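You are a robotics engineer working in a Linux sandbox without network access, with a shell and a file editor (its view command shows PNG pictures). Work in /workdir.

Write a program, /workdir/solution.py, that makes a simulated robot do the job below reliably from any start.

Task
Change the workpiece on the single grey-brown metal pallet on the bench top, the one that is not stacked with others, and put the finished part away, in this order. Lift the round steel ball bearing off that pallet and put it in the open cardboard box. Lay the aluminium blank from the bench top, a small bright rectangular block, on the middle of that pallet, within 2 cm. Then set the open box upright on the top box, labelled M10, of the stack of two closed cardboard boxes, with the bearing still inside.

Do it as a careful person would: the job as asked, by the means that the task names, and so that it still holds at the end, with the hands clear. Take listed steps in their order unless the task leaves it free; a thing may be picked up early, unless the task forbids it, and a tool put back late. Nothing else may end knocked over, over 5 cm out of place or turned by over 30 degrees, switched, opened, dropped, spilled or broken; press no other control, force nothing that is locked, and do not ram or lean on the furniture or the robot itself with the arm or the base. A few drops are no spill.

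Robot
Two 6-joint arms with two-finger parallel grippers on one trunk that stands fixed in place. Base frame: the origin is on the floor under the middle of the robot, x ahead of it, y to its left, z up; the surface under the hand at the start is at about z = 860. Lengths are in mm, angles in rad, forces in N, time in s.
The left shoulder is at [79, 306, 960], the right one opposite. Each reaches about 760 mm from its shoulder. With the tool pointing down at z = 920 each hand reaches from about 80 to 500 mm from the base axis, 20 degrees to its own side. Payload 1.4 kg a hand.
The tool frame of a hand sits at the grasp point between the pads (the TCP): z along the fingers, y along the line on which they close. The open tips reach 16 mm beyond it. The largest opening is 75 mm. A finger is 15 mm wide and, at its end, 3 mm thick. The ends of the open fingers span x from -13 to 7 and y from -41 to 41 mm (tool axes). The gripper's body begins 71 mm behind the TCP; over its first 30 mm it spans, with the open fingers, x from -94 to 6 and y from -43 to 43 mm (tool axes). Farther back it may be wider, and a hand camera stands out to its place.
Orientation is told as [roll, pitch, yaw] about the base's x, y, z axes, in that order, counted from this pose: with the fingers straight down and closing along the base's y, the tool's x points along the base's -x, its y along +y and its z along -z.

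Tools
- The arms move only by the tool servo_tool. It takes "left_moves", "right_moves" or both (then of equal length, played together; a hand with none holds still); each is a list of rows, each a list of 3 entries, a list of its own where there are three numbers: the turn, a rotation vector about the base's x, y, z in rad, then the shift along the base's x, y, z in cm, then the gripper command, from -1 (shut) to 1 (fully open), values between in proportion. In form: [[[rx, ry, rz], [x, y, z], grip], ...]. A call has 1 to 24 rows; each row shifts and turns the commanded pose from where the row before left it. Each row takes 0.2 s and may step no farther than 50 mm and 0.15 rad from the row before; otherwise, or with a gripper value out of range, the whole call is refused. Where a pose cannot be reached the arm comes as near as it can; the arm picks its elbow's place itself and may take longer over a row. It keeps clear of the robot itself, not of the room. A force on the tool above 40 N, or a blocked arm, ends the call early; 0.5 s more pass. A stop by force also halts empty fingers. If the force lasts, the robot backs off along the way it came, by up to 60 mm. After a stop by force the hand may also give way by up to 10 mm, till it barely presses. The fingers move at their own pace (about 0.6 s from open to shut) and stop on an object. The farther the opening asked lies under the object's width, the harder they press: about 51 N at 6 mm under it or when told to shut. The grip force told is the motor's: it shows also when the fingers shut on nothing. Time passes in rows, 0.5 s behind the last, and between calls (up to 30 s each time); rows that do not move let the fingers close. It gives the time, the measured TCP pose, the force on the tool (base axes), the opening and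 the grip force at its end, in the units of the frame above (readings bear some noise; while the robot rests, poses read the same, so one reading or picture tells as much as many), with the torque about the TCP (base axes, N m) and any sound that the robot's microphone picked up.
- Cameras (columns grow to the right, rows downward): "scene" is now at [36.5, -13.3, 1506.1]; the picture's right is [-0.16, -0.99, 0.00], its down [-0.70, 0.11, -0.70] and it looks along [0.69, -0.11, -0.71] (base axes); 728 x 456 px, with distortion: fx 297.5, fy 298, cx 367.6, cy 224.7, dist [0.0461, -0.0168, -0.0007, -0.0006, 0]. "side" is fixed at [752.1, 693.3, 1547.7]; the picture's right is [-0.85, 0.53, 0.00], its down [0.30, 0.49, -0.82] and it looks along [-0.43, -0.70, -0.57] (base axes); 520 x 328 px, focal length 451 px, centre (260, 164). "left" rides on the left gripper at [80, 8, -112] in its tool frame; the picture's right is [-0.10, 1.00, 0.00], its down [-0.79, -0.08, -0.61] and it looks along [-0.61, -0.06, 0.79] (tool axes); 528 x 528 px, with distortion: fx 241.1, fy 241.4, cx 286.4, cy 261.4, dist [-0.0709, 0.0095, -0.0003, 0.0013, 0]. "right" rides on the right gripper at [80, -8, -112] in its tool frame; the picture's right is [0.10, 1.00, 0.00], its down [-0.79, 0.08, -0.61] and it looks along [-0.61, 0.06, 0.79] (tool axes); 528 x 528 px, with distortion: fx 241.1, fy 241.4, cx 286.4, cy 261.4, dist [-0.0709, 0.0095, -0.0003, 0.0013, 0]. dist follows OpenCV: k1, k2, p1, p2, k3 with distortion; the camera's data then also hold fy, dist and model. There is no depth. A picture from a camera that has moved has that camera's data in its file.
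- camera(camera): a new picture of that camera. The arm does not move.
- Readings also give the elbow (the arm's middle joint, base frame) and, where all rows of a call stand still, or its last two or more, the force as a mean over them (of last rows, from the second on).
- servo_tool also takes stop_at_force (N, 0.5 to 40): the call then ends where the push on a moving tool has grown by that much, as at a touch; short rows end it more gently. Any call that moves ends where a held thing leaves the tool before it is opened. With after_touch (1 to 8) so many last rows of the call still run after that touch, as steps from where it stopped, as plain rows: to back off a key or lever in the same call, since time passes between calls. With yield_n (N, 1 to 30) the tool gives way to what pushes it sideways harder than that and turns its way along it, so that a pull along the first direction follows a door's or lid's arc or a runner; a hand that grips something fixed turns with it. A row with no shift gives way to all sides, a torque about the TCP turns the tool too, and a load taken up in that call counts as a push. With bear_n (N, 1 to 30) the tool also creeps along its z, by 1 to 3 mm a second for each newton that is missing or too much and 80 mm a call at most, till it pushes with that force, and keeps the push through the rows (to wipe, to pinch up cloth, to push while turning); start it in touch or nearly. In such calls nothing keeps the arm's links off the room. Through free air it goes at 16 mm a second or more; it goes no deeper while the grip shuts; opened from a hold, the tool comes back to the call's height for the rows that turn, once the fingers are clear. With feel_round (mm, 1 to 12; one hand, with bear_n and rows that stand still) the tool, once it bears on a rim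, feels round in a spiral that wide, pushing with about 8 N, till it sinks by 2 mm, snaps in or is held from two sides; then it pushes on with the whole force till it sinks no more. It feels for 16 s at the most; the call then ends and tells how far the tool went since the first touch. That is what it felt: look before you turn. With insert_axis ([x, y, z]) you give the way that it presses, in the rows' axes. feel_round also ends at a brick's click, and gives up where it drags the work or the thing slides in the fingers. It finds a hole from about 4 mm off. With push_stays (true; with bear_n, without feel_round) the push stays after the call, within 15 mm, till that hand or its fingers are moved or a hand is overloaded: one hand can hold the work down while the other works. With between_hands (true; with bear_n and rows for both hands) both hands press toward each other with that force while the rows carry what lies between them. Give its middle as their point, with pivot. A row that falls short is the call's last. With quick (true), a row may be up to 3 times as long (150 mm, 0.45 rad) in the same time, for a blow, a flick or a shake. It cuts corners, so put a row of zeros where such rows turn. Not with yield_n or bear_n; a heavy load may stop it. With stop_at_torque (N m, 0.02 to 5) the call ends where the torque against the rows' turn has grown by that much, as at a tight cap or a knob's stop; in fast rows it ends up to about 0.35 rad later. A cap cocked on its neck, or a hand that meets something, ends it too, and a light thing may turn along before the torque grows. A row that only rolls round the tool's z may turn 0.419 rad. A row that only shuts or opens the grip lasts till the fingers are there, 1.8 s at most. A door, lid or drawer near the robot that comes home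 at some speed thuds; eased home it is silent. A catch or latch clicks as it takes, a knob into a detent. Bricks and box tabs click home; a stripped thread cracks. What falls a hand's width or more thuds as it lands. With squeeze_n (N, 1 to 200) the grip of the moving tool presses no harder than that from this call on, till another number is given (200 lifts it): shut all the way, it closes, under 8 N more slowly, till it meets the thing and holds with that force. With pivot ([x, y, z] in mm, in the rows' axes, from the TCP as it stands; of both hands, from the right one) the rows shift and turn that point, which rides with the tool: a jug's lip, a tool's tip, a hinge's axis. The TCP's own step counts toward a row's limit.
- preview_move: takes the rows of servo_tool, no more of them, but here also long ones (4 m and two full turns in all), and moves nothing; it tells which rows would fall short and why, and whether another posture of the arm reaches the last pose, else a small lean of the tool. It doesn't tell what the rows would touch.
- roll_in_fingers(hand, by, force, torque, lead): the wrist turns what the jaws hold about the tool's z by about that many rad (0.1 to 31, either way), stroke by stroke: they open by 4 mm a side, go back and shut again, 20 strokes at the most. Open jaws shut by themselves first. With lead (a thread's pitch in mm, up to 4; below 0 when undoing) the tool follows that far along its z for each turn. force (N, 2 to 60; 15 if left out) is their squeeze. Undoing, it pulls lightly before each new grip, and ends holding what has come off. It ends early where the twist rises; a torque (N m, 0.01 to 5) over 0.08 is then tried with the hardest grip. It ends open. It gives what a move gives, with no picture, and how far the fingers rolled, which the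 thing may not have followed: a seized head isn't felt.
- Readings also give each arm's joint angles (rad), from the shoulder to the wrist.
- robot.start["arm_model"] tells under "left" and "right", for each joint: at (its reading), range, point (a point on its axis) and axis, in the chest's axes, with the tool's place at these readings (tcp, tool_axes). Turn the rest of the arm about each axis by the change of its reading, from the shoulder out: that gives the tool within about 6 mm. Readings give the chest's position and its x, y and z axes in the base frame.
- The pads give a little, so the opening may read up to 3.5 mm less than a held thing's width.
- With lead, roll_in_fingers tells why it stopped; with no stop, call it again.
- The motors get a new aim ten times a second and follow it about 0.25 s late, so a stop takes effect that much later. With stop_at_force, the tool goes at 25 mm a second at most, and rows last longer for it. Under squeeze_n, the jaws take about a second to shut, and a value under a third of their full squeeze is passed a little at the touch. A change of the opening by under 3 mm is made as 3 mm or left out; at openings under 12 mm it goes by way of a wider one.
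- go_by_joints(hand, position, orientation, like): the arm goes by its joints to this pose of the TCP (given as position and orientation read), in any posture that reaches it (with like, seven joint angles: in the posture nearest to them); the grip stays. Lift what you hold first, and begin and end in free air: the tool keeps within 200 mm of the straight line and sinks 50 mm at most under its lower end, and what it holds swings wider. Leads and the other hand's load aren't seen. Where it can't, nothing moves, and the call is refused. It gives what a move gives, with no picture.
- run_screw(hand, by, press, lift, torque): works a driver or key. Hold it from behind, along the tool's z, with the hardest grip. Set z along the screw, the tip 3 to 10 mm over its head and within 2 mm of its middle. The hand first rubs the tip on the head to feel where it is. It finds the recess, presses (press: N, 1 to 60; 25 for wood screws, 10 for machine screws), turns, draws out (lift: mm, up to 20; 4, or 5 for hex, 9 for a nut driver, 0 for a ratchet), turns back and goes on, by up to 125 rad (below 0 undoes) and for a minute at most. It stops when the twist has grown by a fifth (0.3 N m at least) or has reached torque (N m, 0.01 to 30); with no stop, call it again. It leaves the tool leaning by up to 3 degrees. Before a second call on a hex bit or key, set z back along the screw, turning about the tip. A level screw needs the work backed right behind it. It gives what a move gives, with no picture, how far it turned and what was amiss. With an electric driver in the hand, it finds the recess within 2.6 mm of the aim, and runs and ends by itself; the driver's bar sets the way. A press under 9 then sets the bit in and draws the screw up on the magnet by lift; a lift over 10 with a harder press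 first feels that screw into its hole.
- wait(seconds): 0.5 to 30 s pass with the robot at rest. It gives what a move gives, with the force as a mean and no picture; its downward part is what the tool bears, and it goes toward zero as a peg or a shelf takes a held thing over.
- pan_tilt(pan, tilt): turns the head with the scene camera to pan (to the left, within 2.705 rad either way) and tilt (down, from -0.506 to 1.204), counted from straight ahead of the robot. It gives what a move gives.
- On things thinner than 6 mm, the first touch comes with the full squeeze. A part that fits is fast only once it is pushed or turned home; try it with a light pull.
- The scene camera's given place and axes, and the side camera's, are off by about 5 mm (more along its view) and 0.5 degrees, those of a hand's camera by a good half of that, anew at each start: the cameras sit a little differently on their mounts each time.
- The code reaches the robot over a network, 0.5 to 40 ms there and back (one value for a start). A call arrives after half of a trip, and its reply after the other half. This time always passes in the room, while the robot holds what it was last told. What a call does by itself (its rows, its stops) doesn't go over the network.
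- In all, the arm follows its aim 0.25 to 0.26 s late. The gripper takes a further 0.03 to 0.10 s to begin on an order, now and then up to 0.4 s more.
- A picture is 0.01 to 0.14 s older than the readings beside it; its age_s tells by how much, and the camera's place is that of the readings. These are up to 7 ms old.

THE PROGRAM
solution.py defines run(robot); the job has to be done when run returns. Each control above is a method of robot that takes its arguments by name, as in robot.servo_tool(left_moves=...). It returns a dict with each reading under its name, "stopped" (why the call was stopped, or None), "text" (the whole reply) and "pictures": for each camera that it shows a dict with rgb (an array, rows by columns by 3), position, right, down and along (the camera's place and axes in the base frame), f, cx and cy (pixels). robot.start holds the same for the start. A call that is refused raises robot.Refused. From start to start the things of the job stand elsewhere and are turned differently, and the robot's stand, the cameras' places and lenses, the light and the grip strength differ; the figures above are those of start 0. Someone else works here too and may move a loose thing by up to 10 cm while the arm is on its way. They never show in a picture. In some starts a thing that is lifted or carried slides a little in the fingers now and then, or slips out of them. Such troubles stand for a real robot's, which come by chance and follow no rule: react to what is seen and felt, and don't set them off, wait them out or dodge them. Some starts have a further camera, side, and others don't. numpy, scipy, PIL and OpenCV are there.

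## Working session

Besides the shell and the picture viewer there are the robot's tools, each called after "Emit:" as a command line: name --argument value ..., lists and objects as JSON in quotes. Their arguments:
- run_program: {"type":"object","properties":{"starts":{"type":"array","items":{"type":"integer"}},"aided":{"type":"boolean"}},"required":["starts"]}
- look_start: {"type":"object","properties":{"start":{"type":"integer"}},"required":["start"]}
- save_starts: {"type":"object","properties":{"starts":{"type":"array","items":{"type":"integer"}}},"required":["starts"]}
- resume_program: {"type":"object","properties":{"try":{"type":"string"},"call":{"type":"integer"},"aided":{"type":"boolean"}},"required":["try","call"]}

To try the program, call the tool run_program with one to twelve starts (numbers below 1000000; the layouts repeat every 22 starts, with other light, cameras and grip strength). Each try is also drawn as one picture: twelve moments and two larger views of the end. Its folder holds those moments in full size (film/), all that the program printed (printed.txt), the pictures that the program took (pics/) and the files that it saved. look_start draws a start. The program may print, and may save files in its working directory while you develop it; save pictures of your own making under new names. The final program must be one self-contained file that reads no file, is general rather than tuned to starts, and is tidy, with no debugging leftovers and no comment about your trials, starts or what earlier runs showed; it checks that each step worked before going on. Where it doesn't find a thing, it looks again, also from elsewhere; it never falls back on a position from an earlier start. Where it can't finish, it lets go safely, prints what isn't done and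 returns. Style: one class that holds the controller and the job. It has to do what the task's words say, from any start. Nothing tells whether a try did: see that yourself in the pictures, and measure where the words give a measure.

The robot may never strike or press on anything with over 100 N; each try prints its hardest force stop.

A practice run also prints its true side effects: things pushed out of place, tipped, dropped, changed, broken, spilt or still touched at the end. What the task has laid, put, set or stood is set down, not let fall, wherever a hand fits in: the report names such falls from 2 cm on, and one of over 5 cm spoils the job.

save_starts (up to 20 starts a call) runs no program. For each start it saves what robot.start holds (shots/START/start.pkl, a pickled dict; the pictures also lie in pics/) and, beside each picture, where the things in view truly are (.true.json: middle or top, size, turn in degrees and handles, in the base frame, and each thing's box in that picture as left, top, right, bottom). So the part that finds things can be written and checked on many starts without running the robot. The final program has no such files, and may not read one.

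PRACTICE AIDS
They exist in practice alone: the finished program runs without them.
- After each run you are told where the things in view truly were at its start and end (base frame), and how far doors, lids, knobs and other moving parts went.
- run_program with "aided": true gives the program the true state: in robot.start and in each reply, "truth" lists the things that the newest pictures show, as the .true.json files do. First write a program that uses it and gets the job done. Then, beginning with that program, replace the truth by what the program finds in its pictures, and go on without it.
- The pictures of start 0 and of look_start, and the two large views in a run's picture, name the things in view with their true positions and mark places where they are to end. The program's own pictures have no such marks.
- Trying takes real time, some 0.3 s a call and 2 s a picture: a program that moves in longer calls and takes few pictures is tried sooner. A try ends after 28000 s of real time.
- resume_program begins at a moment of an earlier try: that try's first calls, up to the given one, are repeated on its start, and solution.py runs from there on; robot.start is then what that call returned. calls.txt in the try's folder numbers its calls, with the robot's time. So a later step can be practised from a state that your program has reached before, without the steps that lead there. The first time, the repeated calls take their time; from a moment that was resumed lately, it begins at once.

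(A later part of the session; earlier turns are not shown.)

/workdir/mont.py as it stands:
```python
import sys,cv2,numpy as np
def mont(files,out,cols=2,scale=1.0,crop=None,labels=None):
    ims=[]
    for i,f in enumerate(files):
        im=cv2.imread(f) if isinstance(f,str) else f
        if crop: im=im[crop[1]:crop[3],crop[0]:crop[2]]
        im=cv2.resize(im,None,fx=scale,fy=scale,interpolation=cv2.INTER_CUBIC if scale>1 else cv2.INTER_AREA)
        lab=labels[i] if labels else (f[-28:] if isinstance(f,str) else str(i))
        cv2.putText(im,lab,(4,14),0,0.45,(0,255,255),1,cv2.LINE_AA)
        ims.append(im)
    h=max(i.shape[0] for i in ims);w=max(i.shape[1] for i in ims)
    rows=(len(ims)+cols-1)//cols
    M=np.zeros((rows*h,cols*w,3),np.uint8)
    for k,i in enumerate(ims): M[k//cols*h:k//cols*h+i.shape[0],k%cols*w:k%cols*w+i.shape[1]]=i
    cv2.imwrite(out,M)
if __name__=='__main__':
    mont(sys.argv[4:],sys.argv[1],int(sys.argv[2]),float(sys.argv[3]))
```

```bash
cd /workdir; cat nt.sh; ./nt.sh 014_start22 | head -90
```

```text
#!/bin/bash
# nt.sh RUN [from to] [all]
f=$(ls -d /workdir/runs/$1*|head -1)/notes.txt
awk -v a=${2:-0} -v b=${3:-9999} '$1>=a && $1<=b' $f | ( [ -n "$4" ] && cat || grep -v "servo" ) | sed 's/  */ /g; s/\[ /[/g' | cut -c1-190
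 0 0.0 FAULT drop:bedge6
 4 15.6 WORK
 6 16.7 look scene ('top box', 'box', 'pallet', 'blank', 'bearing') | 13 fits ; top 0.80/421 box 0.77/720 pal 0.76/273 bla 0.92/125 bea 0.91/85 | 6.2s
 6 16.7 GAUGE left
 8 29.3 look left () | fin 0.92/421 top 0.91/708 box 0.80/876 pal 0.86/281 bla 0.82/219 bea 0.39/85 low 0.42/415 ; fin 0.93/421 top 0.91/707 box 0.80/883 pal 0.86/281 bla 0.82/219 | 2.9s
 9 37.2 GAUGE right
 11 42.1 look right () | fin 0.92/430 top 0.84/394 box 0.82/872 pal 0.93/539 bla 0.90/258 bea 0.96/190 low 0.56/183 | low[18 -11 0] 1.9s
 12 49.0 PICK bearing
 15 55.2 look right ('bearing',) | fin 0.92/430 box 0.86/500 pal 0.96/635 bea 0.96/312 | bea[3 -7 0] low[18 -11 0] 0.5s
 17 56.5 look right ('bearing',) | fin 0.93/430 box 0.87/504 pal 0.97/647 bea 0.95/308 | bea[3 -7 0] low[19 -11 0] 0.1s
 19 57.8 look right ('bearing',) | fin 0.88/431 box 0.88/486 pal 0.98/604 bea 0.95/301 | bea[3 -7 0] low[19 -11 0] 0.2s
 21 59.1 look right ('bearing',) | fin 0.90/430 box 0.94/306 pal 0.98/629 bea 0.93/302 | bea[4 -6 0] low[19 -11 0] 0.2s
 21 59.1 GRASP right bearing 52
 25 63.5 look right () | fin 0.86/390 bea 0.91/290 ; fin 0.86/391 bea 0.93/290 ; fin 0.86/390 box 0.89/539 pal 0.98/548 bea 0.91/290 | bea[5 -6 0] low[19 -11 0] 0.6s
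 25 63.5 LAY box
 29 70.1 SETBACK own fault
 29 70.1 RELEASE right
 32 77.8 WORK
 34 78.8 look scene ('top box', 'box', 'pallet', 'blank', 'bearing') | top 0.76/421 box 0.56/697 pal 0.79/273 bla 0.92/125 ; bea 0.87/63 ; top 0.76/421 box 0.57/677 pal 0.81/273 bla 0.92/125
 34 78.8 PICK bearing
 41 118.2 look right ('bearing',) | fin 0.91/428 box 0.81/1439 pal 0.59/441 ; fin 0.92/429 bea 0.87/315 ; fin 0.92/429 box 0.86/1487 pal 0.64/437 bla 0.04/95 bea 0.90/314 ; fin 0.92/429 box 
 41 118.2 SETBACK the bearing isn't where it was
 42 125.5 WORK
 44 126.5 look scene ('top box', 'box', 'pallet', 'blank', 'bearing') | top 0.80/420 box 0.55/685 pal 0.76/273 bla 0.91/125 ; bea 0.89/79 ; top 0.80/420 box 0.56/673 pal 0.77/273 bla 0.91/12
 44 126.5 PICK bearing
 48 159.6 look right ('bearing',) | 7 fits ; fin 0.90/433 top 0.84/164 box 0.89/1208 bea 0.88/357 | bea[-10 -18 0] box[-7 -18 0] low[19 -11 0] 3.2s
 51 164.6 look right ('bearing',) | fin 0.92/432 top 0.84/153 box 0.92/1048 bla 0.07/409 low 0.64/32 bea 0.91/307 ; fin 0.92/432 top 0.84/153 box 0.92/1048 low 0.64/32 bea 0.91/307 | bea[-10
 56 168.4 look right ('bearing',) | fin 0.89/432 top 0.79/108 box 0.94/841 bla 0.40/380 bea 0.94/299 ; fin 0.89/432 top 0.82/108 box 0.93/842 bea 0.94/300 | bea[-9 -17 0] box[-7 -18 0] low[1
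 61 172.3 look right ('bearing',) | fin 0.73/432 box 0.93/306 bla 0.21/329 bea 0.87/291 ; fin 0.73/432 box 0.93/297 bea 0.87/292 | bea[-9 -16 0] box[-8 -18 0] low[18 -12 0] 0.5s
 61 172.3 GRASP right bearing 52
 65 177.2 look right () | fin 0.95/383 bea 0.90/279 ; fin 0.95/391 bea 0.93/276 ; fin 0.95/384 top 0.92/110 box 0.89/1056 bla 0.55/411 low 0.52/43 bea 0.90/279 ; fin 0.95/383 top 0.92/122 bo
 65 177.2 LAY box
 68 185.1 look right ('box',) | fin 0.65/381 bea 0.39/272 ; fin 0.65/423 bea 0.95/293 ; fin 0.65/423 top 0.74/306 box 0.83/2434 low 0.50/112 bea 0.95/293 ; fin 0.65/423 top 0.75/306 box 0.83
 73 190.3 look right ('box',) | fin 0.83/421 bea 0.95/287 ; fin 0.83/421 bea 0.95/287 ; fin 0.83/421 top 0.88/316 box 0.85/2402 low 0.52/88 bea 0.95/287 ; fin 0.83/421 top 0.90/317 box 0.86/
 75 196.8 look right ('box',) | fin 0.83/422 bea 0.95/293 ; fin 0.83/422 bea 0.95/293 ; fin 0.83/423 top 0.97/326 box 0.93/2489 low 0.36/81 bea 0.95/293 ; fin 0.83/423 top 0.97/336 box 0.93/
 79 200.0 look right ('box',) | fin 0.82/423 bea 0.95/288 ; fin 0.82/423 bea 0.95/287 ; fin 0.80/423 top 0.97/312 box 0.92/2412 low 0.54/155 bea 0.95/288 ; fin 0.80/423 top 0.98/312 box 0.92
 79 200.0 SET_DOWN right 864.2245408158851
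 87 208.4 RELEASE right
 91 213.0 look right ('bearing',) | fin 0.81/428 top 0.98/351 box 0.92/2476 low 0.19/116 bea 0.87/93 ; fin 0.80/428 top 0.98/351 box 0.92/2474 bea 0.87/93 | bea[-8 -10 1] low[19 -11 0] 1.3s
 92 219.3 WORK
 94 220.3 look scene ('top box', 'box', 'pallet', 'blank', 'bearing') | top 0.75/421 box 0.75/680 pal 0.78/273 bla 0.92/125 low 0.42/141 bea 0.60/74 ; top 0.76/421 box 0.76/678 pal 0.79/273 
 94 220.3 PICK blank
 98 227.5 look right ('blank',) | fin 0.89/425 top 0.92/150 box 0.86/608 pal 0.87/356 bla 0.96/354 low 0.60/227 | bla[-3 -7 0] 0.9s
102 230.6 look right ('blank',) | fin 0.91/426 top 0.94/141 box 0.86/538 pal 0.84/347 bla 0.94/344 low 0.55/225 | bla[-3 -7 0] 0.3s
107 234.3 look right ('blank',) | fin 0.90/426 top 0.98/117 box 0.88/271 pal 0.93/264 bla 0.95/378 low 0.67/194 | bla[-3 -7 0] 0.2s
110 236.5 look right ('blank',) | fin 0.90/427 top 0.96/132 box 0.94/166 pal 0.93/197 bla 0.94/406 low 0.64/135 | bla[-2 -7 0] 0.3s
110 236.5 GRASP right blank 40
114 241.1 look right () | fin 0.83/365 bla 0.96/286 ; fin 0.83/361 bla 0.96/268 ; fin 0.83/365 top 0.92/242 box 0.84/500 pal 0.92/390 bla 0.96/271 low 0.58/237 | bla[-3 -8 2] 0.7s
114 241.1 LAY pallet
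118 248.3 look right ('pallet',) | fin 0.81/365 bla 0.96/287 ; fin 0.82/361 bla 0.97/271 ; fin 0.81/365 box 0.90/368 pal 0.99/558 bla 0.97/272 | bla[-1 -8 1] pal[-1 -8 1] 1.0s
118 248.3 SET_DOWN right 892.5426482149945
122 252.6 RELEASE right
126 256.0 look right ('blank',) | fin 0.86/429 box 0.91/334 pal 0.98/624 bla 0.94/390 | bla[-1 -8 1] 0.8s
127 261.8 WORK
129 262.9 look scene ('top box', 'box', 'pallet', 'blank', 'bearing') | top 0.77/421 box 0.75/683 pal 0.77/273 bla 0.67/119 low 0.42/152 bea 0.84/73 ; top 0.77/421 box 0.76/680 pal 0.77/273 
129 262.9 MOVE_BOX top box
132 269.6 look left ('box',) | fin 0.96/408 box 0.91/1647 pal 0.92/273 bla 0.78/173 bea 0.95/104 | box[-2 -6 1] 1.2s
136 273.0 look left ('box',) | fin 0.88/410 box 0.91/1717 pal 0.93/290 bla 0.80/198 bea 0.90/217 | box[-2 -6 1] 0.2s
139 275.7 look left ('box',) | fin 0.81/83 box 1.00/347 pal 0.85/259 bla 0.79/87 | box[-2 -6 1] 0.9s
139 275.7 GRASP left box 4.0
145 280.9 look left () | fin 0.43/37 box 0.99/449 ; fin 0.43/37 box 1.00/447 ; fin 0.45/37 box 0.99/448 pal 0.96/258 bla 0.74/86 | box[-2 -5 1] 1.9s
146 280.9 look scene ('top box',) | box 0.87/68 ; box 0.91/60 ; top 0.75/135 box 0.86/68 pal 0.79/273 bla 0.67/119 low 0.54/11 ; top 0.75/135 box 0.86/68 pal 0.78/273 bla 0.67/119 | box[-3 -
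146 280.9 SETBACK there is no free way for the box
146 280.9 PUT_BACK left
147 280.9 look left () | fin 0.41/37 box 1.00/449 ; fin 0.41/33 box 1.00/450 ; fin 0.42/37 box 0.99/448 pal 0.97/265 bla 0.71/86 | box[-3 -5 1] 1.3s
148 280.9 look scene () | box 0.89/66 ; box 0.91/58 ; top 0.78/133 box 0.89/66 pal 0.80/274 bla 0.67/119 low 0.42/15 ; top 0.79/133 box 0.89/66 pal 0.80/273 bla 0.67/119 | box[-3 -5 0] 0.3s
150 286.6 look left () | fin 0.68/42 box 1.00/444 ; fin 0.67/42 box 1.00/445 ; fin 0.64/42 box 1.00/444 pal 0.90/264 bla 0.52/74 ; fin 0.65/42 box 1.00/444 pal 0.91/264 | box[-3 -7 1] 2.4s
151 286.6 look scene () | box 0.81/78 ; box 0.87/71 ; top 0.76/131 box 0.81/78 pal 0.74/274 bla 0.68/119 low 0.32/11 ; top 0.76/131 box 0.80/78 pal 0.73/274 bla 0.69/119 | box[-3 -6 0] 0.3s
151 286.6 SET_DOWN left 861.0136510595224
163 298.5 RELEASE left
168 308.4 WORK
170 309.4 look scene ('top box', 'box', 'pallet', 'blank', 'bearing') | top 0.79/420 box 0.75/682 pal 0.77/273 bla 0.67/119 low 0.51/154 bea 0.83/73 ; top 0.79/420 box 0.76/682 pal 0.78/273 
170 309.4 MOVE_BOX top box
174 316.8 look left ('box',) | fin 0.91/411 box 0.88/1820 pal 0.91/299 bla 0.79/158 bea 0.93/286 | box[-3 -7 0] 1.2s
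179 321.2 look left ('box',) | fin 0.88/412 box 0.89/1672 pal 0.93/291 bla 0.81/191 bea 0.91/177 | box[-3 -7 1] 0.2s
182 323.1 look left ('box',) | fin 0.89/412 box 0.91/1718 pal 0.94/288 bla 0.80/189 bea 0.90/223 | box[-3 -7 1] 0.2s
185 325.8 look left ('box',) | fin 0.85/87 box 1.00/371 pal 0.90/262 bla 0.89/76 | box[-3 -7 1] 0.9s
185 325.8 GRASP left box 4.0
189 329.5 look left () | fin 0.47/33 box 0.99/427 ; fin 0.52/38 box 1.00/426 ; fin 0.49/33 box 0.99/426 pal 0.96/259 bla 0.75/95 | box[-3 -5 1] 1.7s
190 329.5 look scene ('top box',) | box 0.90/58 ; box 0.92/58 ; top 0.77/135 box 0.90/55 pal 0.78/274 bla 0.68/119 low 0.52/11 ; top 0.77/135 box 0.90/55 pal 0.78/274 bla 0.68/119 | box[-3 -
190 329.5 SETBACK there is no free way for the box
190 329.5 PUT_BACK left
191 329.5 look left () | fin 0.57/38 box 0.99/423 ; fin 0.59/38 box 1.00/423 ; fin 0.56/38 box 0.99/423 pal 0.96/258 bla 0.75/95 | box[-3 -5 1] 1.4s
192 329.5 look scene () | box 0.89/58 ; box 0.92/57 ; top 0.77/135 box 0.89/58 pal 0.77/274 bla 0.66/119 low 0.57/13 | box[-2 -5 1] 0.2s
194 335.0 look left () | fin 0.56/38 box 1.00/422 ; fin 0.55/38 box 1.00/421 ; fin 0.58/38 box 1.00/422 pal 0.96/263 bla 0.44/74 ; fin 0.57/38 box 1.00/422 pal 0.96/263 | box[-3 -7 1] 2.3s
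195 335.0 look scene () | box 0.83/71 ; box 0.90/64 ; top 0.75/135 box 0.83/71 pal 0.74/274 bla 0.67/119 low 0.55/13 ; top 0.75/135 box 0.82/71 pal 0.74/274 bla 0.67/119 | box[-3 -6 0] 0.2s
195 335.0 SET_DOWN left 860.6253584463457
204 344.4 RELEASE left
208 354.3 WORK
210 355.3 look scene ('top box', 'box', 'pallet', 'blank', 'bearing') | top 0.80/420 box 0.75/683 pal 0.77/274 bla 0.67/119 low 0.47/150 bea 0.88/73 ; top 0.79/420 box 0.74/683 pal 0.78/274 
```

```bash
cd /workdir; ./nt.sh 014_start29 | head -120
```

```text
 0 0.0 FAULT drop:brim2
 4 15.8 WORK
 6 17.0 look scene ('top box', 'box', 'pallet', 'blank', 'bearing') | 10 fits ; top 0.85/479 box 0.77/807 pal 0.88/303 bla 0.76/144 bea 0.96/95 | 6.6s
 6 17.0 GAUGE left
 8 30.1 look left () | fin 0.86/404 top 0.94/671 box 0.78/848 pal 0.83/215 bla 0.89/191 bea 0.38/79 low 0.96/358 ; fin 0.86/404 top 0.95/671 box 0.77/848 pal 0.84/215 bla 0.89/191 low 0.96/3
 9 38.3 GAUGE right
 11 43.4 look right () | fin 0.90/414 top 0.79/367 box 0.75/808 pal 0.84/444 bla 0.87/220 bea 0.95/132 low 0.77/244 | 1.6s
 12 50.0 MOVE_BOX bench
 15 59.0 look left ('box',) | fin 0.87/395 top 0.91/232 box 0.85/2107 pal 0.99/44 low 0.92/335 | box[0 -7 0] 0.6s
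 20 63.5 look left ('box',) | fin 0.87/395 top 0.97/50 box 0.89/1726 low 0.93/187 | box[0 -6 0] 0.2s
 20 63.5 GRASP left box 4.0
 23 66.3 look left () | fin 0.65/229 box 0.90/1543 ; fin 0.65/229 box 0.90/1543 ; fin 0.65/229 top 0.97/100 box 0.90/1543 low 0.96/220 | box[0 -6 -1] 0.7s
 24 66.3 look scene () | box 0.78/525 ; box 0.78/526 ; top 0.83/114 box 0.78/525 pal 0.86/303 bla 0.76/144 bea 0.96/95 low 0.89/75 | box[1 -6 -2] 0.2s
 27 71.2 look left () | fin 0.71/226 box 0.90/1557 ; fin 0.72/233 box 0.92/1539 ; fin 0.72/225 box 0.90/1557 low 0.99/213 | box[-1 -5 0] 0.9s
 28 71.2 look scene () | box 0.73/776 ; box 0.74/776 ; top 0.68/176 box 0.73/776 pal 0.83/303 bla 0.77/144 bea 0.96/95 low 0.93/143 | box[0 -5 -1] 0.3s
 28 71.2 SET_DOWN left 860.0
 39 80.8 RELEASE left
 44 86.3 look left ('box',) | fin 0.88/396 top 0.95/30 box 0.88/2235 pal 0.90/211 bea 0.45/123 low 0.94/490 ; fin 0.88/396 top 0.95/30 box 0.88/2235 pal 0.92/211 low 0.95/491 | box[0 -5 0] 1
 45 92.9 WORK
 47 93.9 look scene ('top box', 'box', 'pallet', 'blank', 'bearing') | top 0.85/478 box 0.76/887 pal 0.82/303 bla 0.76/144 bea 0.96/95 low 0.92/267 | 0.3s
 47 93.9 PICK bearing
 51 101.3 look right ('bearing',) | fin 0.89/414 box 0.82/675 pal 0.97/622 bea 0.94/302 | bea[-1 -7 0] 0.6s
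 55 104.6 look right ('bearing',) | fin 0.83/415 box 0.86/609 pal 0.97/610 bea 0.94/306 | bea[-1 -7 0] 0.2s
 58 106.7 look right ('bearing',) | fin 0.88/414 box 0.96/283 pal 0.94/708 bea 0.89/297 | bea[0 -7 0] 0.2s
 58 106.7 GRASP right bearing 52
 62 111.1 look right () | fin 0.87/370 bea 0.93/280 ; fin 0.88/385 bea 0.95/280 ; fin 0.87/373 box 0.82/681 pal 0.98/556 bea 0.93/280 | bea[0 -8 0] 0.8s
 62 111.1 LAY box
 66 118.8 SETBACK own fault
 66 118.8 RELEASE right
 70 127.3 WORK
 72 128.3 look scene ('top box', 'box', 'pallet', 'blank', 'bearing') | top 0.86/478 box 0.77/886 pal 0.81/303 bla 0.74/144 low 0.92/267 ; bea 0.96/98 ; top 0.85/478 box 0.77/876 pal 0.80/30
 72 128.3 MOVE_BOX bench
 75 161.6 look left ('box',) | fin 0.89/397 box 0.82/2032 pal 0.92/354 bla 0.96/422 bea 0.95/237 | box[-1 -6 1] 0.8s
 80 165.3 look left ('box',) | fin 0.87/396 box 0.84/1981 pal 0.94/347 bla 0.97/423 bea 0.96/249 | box[-1 -6 1] 0.2s
 83 168.0 look left ('box',) | fin 0.89/397 box 0.71/1758 pal 0.94/366 bla 0.98/668 bea 0.91/269 | box[-1 -5 1] 0.3s
 83 168.0 GRASP left box 4.0
 86 170.5 look left () | fin 0.71/247 box 0.70/1580 ; fin 0.71/247 box 0.70/1599 ; fin 0.71/247 box 0.70/1580 pal 0.93/387 bla 0.99/629 bea 0.88/205 | box[-2 -4 2] 0.9s
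 87 170.5 look scene () | box 0.81/236 ; box 0.82/238 ; top 0.94/228 box 0.80/236 pal 0.81/294 bla 0.75/144 bea 0.94/98 | box[-1 -5 2] 0.2s
 90 174.3 look left () | fin 0.74/247 box 0.74/1577 ; fin 0.74/247 box 0.79/1585 ; fin 0.74/247 box 0.79/1584 pal 0.92/260 bla 0.86/464 bea 0.96/252 | box[-1 -5 2] 1.9s
 91 174.3 look scene () | box 0.79/278 ; box 0.80/281 ; top 0.90/137 box 0.79/278 pal 0.83/303 bla 0.74/144 low 0.89/46 bea 0.97/98 | box[-1 -5 2] 0.2s
 91 174.3 SET_DOWN left 860.0
 98 181.9 RELEASE left
101 184.8 look left ('box',) | fin 0.82/396 box 0.85/1983 pal 0.90/245 bla 0.89/347 bea 0.95/200 | box[-1 -6 0] 0.7s
102 190.5 WORK
104 191.6 look scene ('top box', 'box', 'pallet', 'blank', 'bearing') | top 0.86/478 box 0.76/874 pal 0.85/303 bla 0.74/144 low 0.92/259 bea 0.97/98 | 0.3s
104 191.6 PICK bearing
107 199.0 look right ('bearing',) | fin 0.93/415 top 0.89/122 box 0.91/988 pal 0.85/448 bla 0.94/564 bea 0.92/268 | bea[-1 -6 0] tilt 0/180 1.5s
109 201.3 look right ('bearing',) | fin 0.90/414 top 0.86/122 box 0.90/1032 pal 0.89/466 bla 0.91/425 bea 0.92/279 | bea[-1 -6 0] tilt 0/180 0.2s
112 203.7 look right ('bearing',) | fin 0.93/414 top 0.84/40 box 0.90/839 pal 0.88/372 bla 0.93/827 bea 0.92/252 | bea[0 -6 0] tilt 0/180 0.4s
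114 205.3 look right ('bearing',) | fin 0.91/414 top 0.88/41 box 0.91/359 pal 0.83/286 bla 0.94/836 bea 0.79/172 | bea[-1 -6 0] tilt 0/180 0.3s
114 205.3 GRASP right bearing 52
118 209.8 look right () | fin 0.88/371 bea 0.88/266 ; fin 0.88/371 bea 0.90/265 ; fin 0.88/371 top 0.88/124 box 0.91/974 pal 0.88/488 bla 0.41/466 bea 0.88/263 ; fin 0.88/371 top 0.88/124 bo
118 209.8 LAY box
121 217.4 look right ('box',) | fin 0.75/370 bea 0.93/268 ; fin 0.75/370 bea 0.93/266 ; fin 0.75/370 top 0.97/301 box 0.84/2520 low 0.92/184 bea 0.92/268 | bea[1 -3 1] tilt 8/171 box[-1 -5 1
121 217.4 SET_DOWN right 864.5244076695805
125 222.5 OFF 8 [1.2 1.2 7.4] margin 0.19
133 228.7 RELEASE right
137 232.9 look right ('bearing',) | fin 0.81/409 top 0.97/335 box 0.80/2702 low 0.90/186 bea 0.89/315 | bea[0 -4 1] tilt 0/180 0.6s
138 238.6 WORK
140 239.6 look scene ('top box', 'box', 'pallet', 'blank', 'bearing') | top 0.85/479 box 0.76/875 pal 0.83/303 bla 0.77/145 low 0.92/259 bea 0.96/88 | 0.3s
140 239.6 PICK blank
144 246.7 look right ('blank',) | fin 0.90/411 top 0.79/194 box 0.79/720 pal 0.90/408 bla 0.94/352 low 0.91/179 | bla[-2 -6 0] 0.8s
146 248.2 look right ('blank',) | fin 0.90/411 top 0.78/190 box 0.80/705 pal 0.91/398 bla 0.95/342 low 0.91/173 | bla[-2 -6 0] 0.2s
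149 250.4 look right ('blank',) | fin 0.91/411 top 0.90/99 box 0.91/313 pal 0.89/302 bla 0.95/375 low 0.89/171 | bla[-2 -6 0] 0.2s
152 252.5 look right ('blank',) | fin 0.87/411 top 0.89/110 box 0.91/172 pal 0.77/238 bla 0.93/400 low 0.90/174 | bla[-2 -6 0] 0.2s
152 252.5 GRASP right blank 40
154 255.9 SETBACK the right hand was stopped: stopped in row 7 (right hand): the held thing left the tool; the commanded pose is now the measured one
154 255.9 RELEASE right
158 264.3 WORK
160 265.4 look scene ('top box', 'box', 'pallet', 'blank', 'bearing') | top 0.86/479 box 0.75/874 pal 0.84/303 low 0.92/258 bea 0.96/88 ; bla 0.83/148 ; top 0.86/479 box 0.75/874 pal 0.84/30
160 265.4 PICK blank
163 275.1 look right ('blank',) | fin 0.92/412 top 0.77/208 box 0.75/506 pal 0.95/384 low 0.97/90 bla 0.93/336 | bla[-1 -6 0] 0.8s
165 276.7 look right ('blank',) | fin 0.93/410 top 0.79/169 box 0.76/518 pal 0.94/412 low 0.99/75 bla 0.91/345 | bla[-1 -5 0] 0.2s
170 280.3 look right ('blank',) | fin 0.93/411 top 0.95/166 box 0.98/106 pal 0.95/306 low 0.89/10 bla 0.91/374 | bla[-1 -5 0] 0.3s
173 282.5 look right ('blank',) | fin 0.91/411 top 0.83/193 box 0.99/98 pal 0.90/251 bla 0.94/401 | bla[-2 -6 0] 0.2s
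173 282.5 GRASP right blank 40
175 286.7 SETBACK the right hand was stopped: stopped in row 7 (right hand): the held thing left the tool; the commanded pose is now the measured one
175 286.7 RELEASE right
178 294.4 WORK
180 295.4 look scene ('top box', 'box', 'pallet', 'blank', 'bearing') MISS ['blank'] | top 0.86/479 box 0.76/874 pal 0.84/303 low 0.92/258 bea 0.96/88 ; bla 0.52/122 ; bla 0.42/120 ; bla 0.4
182 300.6 look scene ('blank',) MISS ['blank'] | top 0.87/633 box 0.77/990 pal 0.87/288 low 0.92/308 bea 0.97/100 ; bla 0.46/101 ; bla 0.55/99 ; bla 0.55/99 | 3.8s
184 306.0 look scene ('blank',) MISS ['blank'] | top 0.82/425 box 0.78/900 pal 0.88/385 low 0.90/249 bea 0.96/91 ; bla 0.43/165 | 3.7s
186 314.7 look right ('blank',) MISS ['blank'] | fin 0.92/414 top 0.77/276 box 0.76/744 pal 0.86/466 low 0.79/150 ; fin 0.92/414 bla 0.37/247 ; fin 0.92/414 bla 0.48/172 ; fin 0.92/414 bla 0
188 325.4 look right ('blank',) MISS ['blank'] | fin 0.74/414 bla 0.41/296 ; fin 0.74/414 bla 0.37/289 ; fin 0.74/414 bla 0.47/148 ; fin 0.74/414 bla 0.38/129 | 5.5s
190 335.9 look right ('blank',) MISS ['blank'] | fin 0.80/414 top 0.85/293 box 0.79/823 pal 0.98/543 low 0.62/18 | 3.7s
193 345.6 look right ('blank',) MISS ['blank'] | fin 0.93/414 top 0.84/105 box 0.86/1211 pal 0.91/445 low 0.82/36 bea 0.69/42 ; fin 0.93/414 bla 0.57/164 | 4.1s
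195 354.7 look right ('blank',) MISS ['blank'] | fin 0.90/415 box 0.85/1287 pal 0.87/582 bea 0.91/184 ; fin 0.90/415 bla 0.65/120 ; fin 0.90/415 bla 0.48/108 ; fin 0.90/415 bla 0.34/385 | 4.
198 369.3 look left ('blank',) MISS ['blank'] | fin 0.83/395 bla 0.50/209 ; fin 0.83/395 bla 0.25/245 ; fin 0.83/395 bla 0.25/235 ; fin 0.83/395 bla 0.47/255 | 6.7s
200 381.0 look left ('blank',) MISS ['blank'] | fin 0.88/396 top 0.88/217 box 0.83/2000 pal 0.87/433 low 0.98/287 bea 0.94/208 | 3.5s
202 389.5 look left ('blank',) MISS ['blank'] | fin 0.93/395 bla 0.34/290 ; fin 0.93/395 bla 0.48/209 ; fin 0.93/395 bla 0.25/243 ; fin 0.93/395 bla 0.26/256 | 6.3s
205 401.6 look left ('blank',) MISS ['blank'] | fin 0.86/396 bla 0.57/84 ; fin 0.86/396 bla 0.69/110 ; fin 0.86/396 bla 0.54/80 ; fin 0.86/396 bla 0.72/275 | 4.9s
207 411.5 look left ('blank',) MISS ['blank'] | fin 0.90/395 bla 0.63/199 ; fin 0.90/394 bla 0.60/108 ; fin 0.90/394 bla 0.68/165 ; fin 0.90/394 bla 0.63/194 | 4.9s
208 421.4 SETBACK cannot find the blank
208 421.4 WORK
210 422.7 look scene ('top box', 'box', 'pallet', 'blank', 'bearing') MISS ['blank'] | top 0.85/479 box 0.75/875 pal 0.90/303 low 0.91/259 bea 0.96/88 ; bla 0.45/120 ; bla 0.55/121 ; bla 0.5
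212 428.1 look scene ('blank',) MISS ['blank'] | top 0.87/631 box 0.77/988 pal 0.87/288 low 0.92/307 bea 0.96/100 ; bla 0.46/101 ; bla 0.58/99 ; bla 0.50/101 | 3.7s
214 433.3 look scene ('blank',) MISS ['blank'] | top 0.83/425 box 0.78/900 pal 0.90/385 low 0.90/249 bea 0.94/91 ; bla 0.43/164 | 3.6s
216 442.1 look right ('blank',) MISS ['blank'] | fin 0.91/416 bla 0.33/241 ; fin 0.91/416 bla 0.53/159 ; fin 0.91/416 bla 0.32/240 ; fin 0.91/416 bla 0.34/157 | 6.0s
218 453.1 look right ('blank',) MISS ['blank'] | fin 0.69/413 bla 0.41/294 ; fin 0.69/413 bla 0.44/279 ; fin 0.69/413 bla 0.38/154 ; fin 0.69/413 bla 0.47/127 | 6.3s
220 464.5 look right ('blank',) MISS ['blank'] | fin 0.83/414 top 0.87/297 box 0.80/812 pal 0.99/553 low 0.65/16 | 3.9s
222 473.4 look right ('blank',) MISS ['blank'] | fin 0.92/414 top 0.84/114 box 0.87/1185 pal 0.91/453 ; fin 0.92/414 bla 0.56/166 | 4.0s
224 482.4 look right ('blank',) MISS ['blank'] | fin 0.87/416 box 0.85/1304 pal 0.87/571 bea 0.87/180 ; fin 0.86/415 bla 0.63/120 ; fin 0.87/415 bla 0.32/390 ; fin 0.86/415 bla 0.50/108 | 4.
227 496.8 look left ('blank',) MISS ['blank'] | fin 0.83/394 bla 0.24/247 ; fin 0.83/394 bla 0.48/206 ; fin 0.83/394 bla 0.24/236 ; fin 0.83/394 bla 0.48/251 | 6.2s
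229 508.1 look left ('blank',) MISS ['blank'] | fin 0.88/395 top 0.95/205 box 0.84/2000 pal 0.86/431 low 0.97/293 bea 0.93/207 | 3.8s
231 516.9 look left ('blank',) MISS ['blank'] | fin 0.92/394 bla 0.36/291 ; fin 0.92/394 bla 0.26/247 ; fin 0.92/394 bla 0.49/211 ; fin 0.92/394 bla 0.24/266 | 5.6s
234 528.2 look left ('blank',) MISS ['blank'] | fin 0.86/396 bla 0.59/84 ; fin 0.86/396 bla 0.65/101 ; fin 0.86/396 bla 0.51/81 ; fin 0.86/396 bla 0.38/330 | 4.5s
236 537.8 look left ('blank',) MISS ['blank'] | fin 0.90/396 bla 0.58/200 ; fin 0.89/396 bla 0.69/175 ; fin 0.89/396 bla 0.60/118 ; fin 0.89/396 bla 0.66/169 | 4.5s
237 547.3 SETBACK cannot find the blank
237 547.3 WORK
239 548.6 look scene ('top box', 'box', 'pallet', 'blank', 'bearing') MISS ['blank'] | top 0.86/479 box 0.76/875 pal 0.85/303 low 0.92/259 bea 0.97/88 ; bla 0.45/120 ; bla 0.54/122 ; bla 0.5
241 553.6 look scene ('blank',) MISS ['blank'] | top 0.87/631 box 0.78/989 pal 0.89/288 low 0.92/307 bea 0.95/100 ; bla 0.46/101 ; bla 0.55/99 ; bla 0.56/99 | 3.5s
243 558.6 look scene ('blank',) MISS ['blank'] | top 0.85/425 box 0.77/900 pal 0.88/385 low 0.90/249 bea 0.96/91 ; bla 0.43/164 | 3.4s
245 567.0 look right ('blank',) MISS ['blank'] | fin 0.94/414 bla 0.34/243 ; fin 0.94/414 bla 0.55/146 ; fin 0.94/414 bla 0.36/304 ; fin 0.94/414 bla 0.39/148 | 6.1s
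247 578.3 look right ('blank',) MISS ['blank'] | fin 0.71/413 bla 0.42/280 ; fin 0.71/413 bla 0.40/264 ; fin 0.71/413 bla 0.38/154 ; fin 0.71/413 bla 0.48/140 | 5.5s
249 588.9 look right ('blank',) MISS ['blank'] | fin 0.82/413 top 0.87/291 box 0.81/814 pal 0.99/558 low 0.56/16 | 2.7s
252 597.3 look right ('blank',) MISS ['blank'] | fin 0.92/413 top 0.82/110 box 0.86/1184 pal 0.90/457 low 0.71/37 bea 0.00/24 ; fin 0.92/413 top 0.82/110 box 0.87/1184 pal 0.90/457 low 0.71/
254 605.7 look right ('blank',) MISS ['blank'] | fin 0.87/415 box 0.85/1333 pal 0.90/580 bea 0.94/224 ; fin 0.86/415 bla 0.60/120 ; fin 0.86/415 bla 0.40/136 ; fin 0.86/415 bla 0.35/391 | 3.
257 619.0 look left ('blank',) MISS ['blank'] | fin 0.84/395 bla 0.48/203 ; fin 0.84/395 bla 0.63/206 ; fin 0.84/395 bla 0.26/243 ; fin 0.84/395 bla 0.26/233 | 4.4s
259 628.5 look left ('blank',) MISS ['blank'] | fin 0.89/395 top 0.93/172 box 0.83/2001 pal 0.87/435 low 0.97/282 bea 0.94/211 | 3.0s
261 636.5 look left ('blank',) MISS ['blank'] | fin 0.91/394 bla 0.30/290 ; fin 0.91/394 bla 0.49/210 ; fin 0.91/394 bla 0.26/249 ; fin 0.91/394 bla 0.51/79 | 4.0s
```

```bash
cd /workdir; ./nt.sh 014_start29 150 182 all; cat dev/rp.py | head -40; sed -n 150,180p runs/014_start29/calls.txt | cut -c1-250
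```

```text
150 251.8 servo r 3 ask [-0.1 -0.5 -32.7] got [-0.4 -0.6 -29.6] at [379.5 -67.5 883.9] tilt 20 F [0.3 0.4 2.5] w 63.8 
151 252.5 servo r 1 ask [0.2 -0. -3.1] got [-0. -0.9 -4.4] at [379.5 -68.4 879.5] tilt 20 F [-2.3 0.1 1.5] w 63.8 
152 252.5 look right ('blank',) | fin 0.87/411 top 0.89/110 box 0.91/172 pal 0.77/238 bla 0.93/400 low 0.90/174 | bla[-2 -6 0] 0.2s
152 252.5 GRASP right blank 40
153 253.7 servo r 1 ask [0. 0. 0.] got [0.5 0.3 -0. ] at [379.2 -67.6 879.5] tilt 20 F [1.5 1. 1.9] w 39.6 
154 255.9 servo r 7 ask [0.2 -0.2 71.3] got [-1.4 -1.4 60.3] at [377.8 -69. 939.9] tilt 19 F [1. 0.2 -2.1] w 0.0 stopped in row 7 (right hand): the held thing left the tool; the commanded po
154 255.9 SETBACK the right hand was stopped: stopped in row 7 (right hand): the held thing left the tool; the commanded pose is now the measured one
154 255.9 RELEASE right
155 257.0 servo r 1 ask [0. 0. 0.] got [-0.2 0.1 -0.3] at [377.6 -68.9 939.6] tilt 18 F [-0.5 -0.4 0.2] w 74.4 
156 258.6 servo r 5 ask [-24.5 -6.4 49.9] got [-23.3 -6.5 42.8] at [354.3 -75.5 982.3] tilt 18 F [0.5 -0.2 -2.7] w 74.4 
157 259.3 servo r 1 ask [-1. 0.4 7.3] got [-1.6 0.4 8.8] at [352.7 -75. 991.2] tilt 18 F [0.5 -1. -2.3] w 74.4 
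158 264.3 servo r 22 ask [-139.9 -422.7 88.6] got [-143.8 -413.8 94.4] at [208.9 -488.8 1085.6] tilt 21 F [-1.3 4.3 -5.3] w 74.4 
158 264.3 WORK
160 265.4 look scene ('top box', 'box', 'pallet', 'blank', 'bearing') | top 0.86/479 box 0.75/874 pal 0.84/303 low 0.92/258 bea 0.96/88 ; bla 0.83/148 ; top 0.86/479 box 0.75/874 pal 0.84/30
160 265.4 PICK blank
161 270.1 servo r 1 ask [0. 0. 0.] got [0.2 0.1 0.2] at [209. -488.8 1085.8] tilt 21 F [-0.7 1.3 -0.6] w 64.3 
162 275.1 servo r 22 ask [152.3 418.2 -135. ] got [152.4 406. -134.9] at [361.4 -82.8 950.8] tilt 20 F [-4.6 -4.2 -1. ] w 64.3 
163 275.1 look right ('blank',) | fin 0.92/412 top 0.77/208 box 0.75/506 pal 0.95/384 low 0.97/90 bla 0.93/336 | bla[-1 -6 0] 0.8s
164 276.7 servo r 1 ask [1. 5.2 -0.1] got [1.9 6. 0.2] at [364.5 -77.2 950.8] tilt 20 F [-2.5 -3.3 -0.6] w 64.3 
165 276.7 look right ('blank',) | fin 0.93/410 top 0.79/169 box 0.76/518 pal 0.94/412 low 0.99/75 bla 0.91/345 | bla[-1 -5 0] 0.2s
166 278.1 servo r 3 ask [-0.9 -0.7 -34.8] got [1.5 1. -30.3] at [366.3 -76. 920. ] tilt 21 F [-3.6 -1.2 0.9] w 64.3 
167 278.8 servo r 1 ask [-2.5 -1.8 -4.6] got [-3.2 -1.5 -8.1] at [363.2 -77.5 911.8] tilt 19 F [-3.5 -2.9 -0.3] w 64.3 
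168 279.6 servo r 1 ask [0.6 -0.3 3.7] got [1. 0.1 0.3] at [364.2 -77.4 912.1] tilt 20 F [2.4 2.1 0.7] w 64.3 
169 280.3 servo r 1 ask [-0.4 -0.4 3.4] got [0. -0.1 1.6] at [364.2 -77.5 913.7] tilt 20 F [3. 2.4 0.2] w 64.3 
170 280.3 look right ('blank',) | fin 0.93/411 top 0.95/166 box 0.98/106 pal 0.95/306 low 0.89/10 bla 0.91/374 | bla[-1 -5 0] 0.3s
171 281.7 servo r 3 ask [0. -0.4 -32.7] got [-0.1 -0.4 -23.8] at [363.9 -77.7 889.4] tilt 21 F [0.6 1. 1.4] w 64.3 
172 282.5 servo r 1 ask [0. -0.1 -9. ] got [-0.3 -0. -9.8] at [363.5 -77.8 879.6] tilt 20 F [-0.4 -0.1 2.7] w 64.3 
173 282.5 look right ('blank',) | fin 0.91/411 top 0.83/193 box 0.99/98 pal 0.90/251 bla 0.94/401 | bla[-2 -6 0] 0.2s
173 282.5 GRASP right blank 40
174 284.2 servo r 1 ask [0. 0. 0.] got [0.2 -0.4 -0.6] at [362.8 -78. 879.2] tilt 20 F [-0.2 0.9 3.6] w 39.6 
175 286.7 servo r 7 ask [0.7 -0.1 71.2] got [-0.6 -0.3 59.9] at [362.2 -78.4 939.2] tilt 19 F [-0.4 -0.3 0.3] w 0.0 stopped in row 7 (right hand): the held thing left the tool; the commanded
175 286.7 SETBACK the right hand was stopped: stopped in row 7 (right hand): the held thing left the tool; the commanded pose is now the measured one
175 286.7 RELEASE right
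176 287.9 servo r 1 ask [0. 0. 0.] got [-0.2 0.3 0. ] at [362. -78.1 939.2] tilt 19 F [0.6 -0.8 0. ] w 74.9 
177 289.4 servo r 5 ask [-22.7 -11.4 49.9] got [-21.9 -11.8 44.4] at [340.1 -89.8 983.5] tilt 18 F [0.8 -1.1 -2.6] w 74.9 
178 294.4 servo r 22 ask [-128.1 -407.6 96.2] got [-130. -398.9 101.3] at [210.1 -488.8 1084.9] tilt 21 F [-1.2 3.7 -2.7] w 74.9 
178 294.4 WORK
180 295.4 look scene ('top box', 'box', 'pallet', 'blank', 'bearing') MISS ['blank'] | top 0.86/479 box 0.76/874 pal 0.84/303 low 0.92/258 bea 0.96/88 ; bla 0.52/122 ; bla 0.42/120 ; bla 0.4
182 300.6 look scene ('blank',) MISS ['blank'] | top 0.87/633 box 0.77/990 pal 0.87/288 low 0.92/308 bea 0.97/100 ; bla 0.46/101 ; bla 0.55/99 ; bla 0.55/99 | 3.8s
import sys,glob,pickle,time,copy
exec(compile(open('/workdir/dev/final.py').read(),'final.py','exec'))
sys.path.insert(0,'/workdir'); from lib0 import truth,start
from mont import mont
np.set_printoptions(precision=2,suppress=True,linewidth=170)
class Fake:
    def __init__(s,st): s.start=st; s.rep=st
    def camera(s,camera): return s.rep
def load(run_):
    d=sorted(glob.glob('/workdir/runs/%s*'%run_))[0]; return pickle.load(open(d+'/log.pkl','rb'))
def at(D,call,when='after'):
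    sn=[s for s in D['snaps'] if s['call']==call][0]; st=copy.deepcopy(sn[when])
    rob=Fake(st['readings']); rob.rep=sn['rep']; J=PalletChange(rob)
    for k,v in st.items(): setattr(J,k,v)
    if 'head mount' in J.errors: J.errors={k.replace('head','scene'):v for k,v in J.errors.items()}
    return J,sn
def overlay(J,v,names=None):
    im=v.rgb[...,::-1].copy(); eye=J.camera_pose(v); fr=dict(J.things); names=list(names or J.things)
    if v.camera in SIDES: fr['fingers']=J.true_pose(v.camera); names=['fingers']+names
    if names:
      S,o=J.visible_edges(v,eye,fr,names)
      if len(S):
        m=J.match_edges(v,eye,S,3); tol=0.6+0.3*np.linalg.norm(m.pull,axis=1)
        for u,d,c,t in zip(J.project(v,eye,S[:,0]),m.miss,m.clarity,tol): cv2.circle(im,tuple((u*8).astype(int)),9,(0,255,0) if abs(d)<1.3*t and c>0 else (0,0,255),-1,cv2.LINE_AA,3)
    cs,_=cv2.findContours(v.covered.astype(np.uint8),cv2.RETR_LIST,cv2.CHAIN_APPROX_NONE); cv2.drawContours(im,cs,-1,(255,200,0),1)
    return im
if __name__=='__main__':
    ims=[];labs=[]
    for a in sys.argv[3:]:
        r,cs=a.split(':'); D=load(r)
        for c in cs.split(','):
            J,sn=at(D,int(c)); ims.append(overlay(J,J.take_view(sn['camera']))); labs.append(r+':'+c)
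    mont(ims,'/workdir/v/a.png',int(sys.argv[1]),float(sys.argv[2]),labels=labs)
150 251.8 s servo_tool
151 252.5 s servo_tool
152 252.5 s camera
153 253.7 s servo_tool
154 255.9 s servo_tool
155 257.0 s servo_tool
156 258.6 s servo_tool
157 259.3 s servo_tool
158 264.3 s servo_tool
159 265.4 s pan_tilt
160 265.4 s camera
161 270.1 s servo_tool
162 275.1 s servo_tool
163 275.2 s camera
164 276.7 s servo_tool
165 276.7 s camera
166 278.1 s servo_tool
167 278.8 s servo_tool
168 279.6 s servo_tool
169 280.3 s servo_tool
170 280.3 s camera
171 281.7 s servo_tool
172 282.5 s servo_tool
173 282.5 s camera
174 284.2 s servo_tool
175 286.7 s servo_tool
176 287.9 s servo_tool
177 289.4 s servo_tool
178 294.4 s servo_tool
179 295.4 s pan_tilt
180 295.5 s camera
```

```bash
cd /workdir; cat dev/dev_tail.py; cat dev/dev_fault.py | head -60
```

```text
# ---- development only
import pickle, time, copy, traceback
np.set_printoptions(precision=1, suppress=True, linewidth=200)
NAMES = {'packing box': 'box', 'pallet': 'pallet', 'ball bearing': 'bearing', 'aluminium blank': 'blank'}


def truth_of(rep):
    out = {}
    for t in rep.get('truth') or []:
        n = NAMES.get(t['name']) or (t['name'] == 'stud box' and ('top box' if t['centre'][2] > 930 else 'lower box'))
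        if n and not (n == 'pallet' and (t['centre'][1] < -480 or t['centre'][0] > 700)):
            out[n] = t
    return out


class Logged:
    def __init__(s, robot):
        s.r = robot; s.start = robot.start; s.Refused = robot.Refused; s.log = []; s.truth = {}

    def __getattr__(s, name):
        def call(**k):
            rep = getattr(s.r, name)(**k)
            s.log.append((name, k, {a: b for a, b in rep.items() if a != 'pictures'}))
            if name == 'camera':
                s.last_pic = rep; s.truth = truth_of(rep)
            return rep
        return call


class Dev(PalletChange):
    def __init__(s, robot):
        super().__init__(robot); s.notes = open('notes.txt', 'w'); s.snaps = []

    def note(s, *a):
        print('%3d %5.1f' % (len(s.robot.log), s.readings['clock']), *a, file=s.notes, flush=True)

    def state(s):
        return copy.deepcopy({k: getattr(s, k) for k in ('things', 'held', 'opening', 'errors', 'covariance', 'way_out', 'gauged', 'shifts', 'fallen')} | {'readings': {k: v for k, v in s.readings.items() if k != 'pictures'}})

    def fit(s, view, names):
        f = super().fit(view, names)
        s.fits.append(' '.join('%s %.2f/%d' % (n[:3], f.share[n], f.length[n]) for n in f.share if f.length[n]) if f else 'none')
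        return f
    fits = []

    def look(s, camera, *wanted):
        st = s.state(); s.fits = []; t = time.process_time()
        seen = super().look(camera, *wanted); miss = [n for n in wanted if n not in seen]
        s.snaps.append(dict(call=len(s.robot.log), camera=camera, wanted=wanted, before=st, after=s.state(), rep=s.robot.last_pic))
        err = ''
        for n, tr in s.robot.truth.items():
            if n in s.things:
                e = outward(s.things[n], [(-9 * (n == 'pallet'), 0, SIZES[n][2] / 2)])[0] - tr['centre']
                if (n in wanted and len(wanted) < 3) or np.abs(e).max() > 16 or any(h and h.name == n for h in s.held.values()):
                    err += ' %s%s' % (n[:3], e.round().astype(int)) + (' tilt %.0f/%.0f' % (tilt_of(s.things[n]) / DEG, tr['tilt']) if tr.get('tilt', 0) > 1.5 or tilt_of(s.things[n]) > 1.5 * DEG else '')
        s.note('look', camera, wanted, 'MISS %s' % miss if miss else '', '|', ' ; '.join(s.fits[-4:] if len(s.fits) < 7 else ['%d fits' % len(s.fits), s.fits[-1]]), '|', err, '%.1fs' % (time.process_time() - t))
        return seen

    def servo(s, hand, steps):
        a = s.true_pose(hand)
        try:
            super().servo(hand, steps)
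        finally:
            b = s.true_pose(hand)
            s.note('   servo', hand[0], len(steps), 'ask', np.sum(steps, 0)[:3], 'got', difference(a, b)[:3], 'at', b[:3, 3], 'tilt %.0f' % (tilt_of(b) / DEG), 'F', np.array(s.readings[hand + '_ft_force']), 'w', s.width(hand), s.readings['stopped'] or '')


def _settle(s, hand, target, tolerance=2.0):
    try:
        PalletChange.settle(s, hand, target, tolerance)
    finally:
        m = difference(s.true_pose(hand), target); off = max(np.linalg.norm(m[:3]), 90 * np.linalg.norm(m[3:]))
        if off > 7: s.note('OFF %.0f' % off, m[:3], 'margin %.2f' % s.joint_margin(hand, target))


Dev.settle = _settle


def traced(name):
    def method(s, *a, **k):
        s.note(name.upper(), *[x for x in a if isinstance(x, (str, int, float))])
        try:
            return getattr(PalletChange, name)(s, *a, **k)
        except Setback as e:
            if not hasattr(e, 'told'):
                e.told = True; s.note('SETBACK', e)
            raise
    return method


for _n in 'pick topple lay move_box set_down grasp release put_back gauge work'.split():
    setattr(Dev, _n, traced(_n))


def run(robot):
    r = Logged(robot); J = Dev(r)
    try:
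        J.run()
    except KeyError as e:
        if 'study' not in str(e): traceback.print_exc()
    except Exception:
        traceback.print_exc(); J.note(traceback.format_exc())
    finally:
        pickle.dump(dict(log=r.log, snaps=J.snaps), open('log.pkl', 'wb'))


# ---- development only: own faults, to exercise the recovery
def edge_of(s, other, F):
    q = inward(s.things[other], F[None, :3, 3])[0]
    return (np.abs(q[:2]) - np.array(SIZES[other][:2]) / 2).max()

RULES = {
    'boxhigh': ('box', lambda s, F: F[2, 3] > 1000),
    'boxshift': ('box', lambda s, F: np.linalg.norm((F - s.held_now.home)[:2, 3]) > 30),
    'boxover': ('box', lambda s, F: F[2, 3] > 1000 and np.linalg.norm((F - s.things['top box'])[:2, 3]) < 35),
    'gap': ('bearing', lambda s, F: edge_of(s, 'pallet', F) > 30),
    'bedge': ('bearing', lambda s, F: edge_of(s, 'pallet', F) > 8),
    'brim': ('bearing', lambda s, F: edge_of(s, 'box', F) < 8),
    'kedge': ('blank', lambda s, F: edge_of(s, 'pallet', F) < 10),
}
for _d in range(-30, 31):
    RULES['bedge%d' % _d] = ('bearing', lambda s, F, d=_d: edge_of(s, 'pallet', F) > d)
    RULES['brim%d' % _d] = ('bearing', lambda s, F, d=_d: edge_of(s, 'box', F) < d)
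    RULES['kedge%d' % _d] = ('blank', lambda s, F, d=_d: edge_of(s, 'pallet', F) < d)
_move = PalletChange.move


def study(s, hand, name):
    s.free_hand(hand); s.park(hand)
    place = s.things.pop(name); s.note('PLACE', place[:3, 3])
    s.look('scene')
    for h in ('right', 'left'):
        s.travel(h, s.plan_peer(h, place)); s.look(h); s.snaps[-1]['place'] = place; s.snaps[-1]['name'] = name
        if h == 'right': s.park(h)
    print([t for t in s.robot.last_pic['truth'] if NAMES.get(t['name']) == name])
    raise KeyError('study done')


def faulty_move(s, hand, way, pace):
    held = s.held_now = s.held[hand]
    if not hasattr(s, 'fault'):
        t = truth_of(s.robot.start)['box']['centre']
        s.fault = FAULTS.get((int(t[0]), int(t[1]))); s.note('FAULT', s.fault)
    if held and s.fault:
        kind, rule = s.fault.split(':'); name, test = RULES[rule]
        if held.name == name:
            poses = [s.true_pose(hand)] + list(way)
            for i, (a, b) in enumerate(zip(poses, poses[1:])):
                for p in line(a, b, 30):
                    if test(s, p @ held.grip):
                        s.fault = None
                        _move(s, hand, list(way[:i]) + [p], pace); s.settle(hand, p, 4.0)
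                        if kind in ('drop', 'study'):
                            s.opening[hand] = min(held.width + 16, 75); s.servo(hand, [np.zeros(6)] * 4)
                            s.set_opening(hand, 0.0)
                        if kind == 'study':
                            study(s, hand, name)
                        raise Setback('own fault')
    _move(s, hand, way, pace)


Dev.move = faulty_move
```

```bash
cd /workdir; python dev/rp.py 2 1.0 014_start29:140,160,152,173
```

```text
(no output)
```

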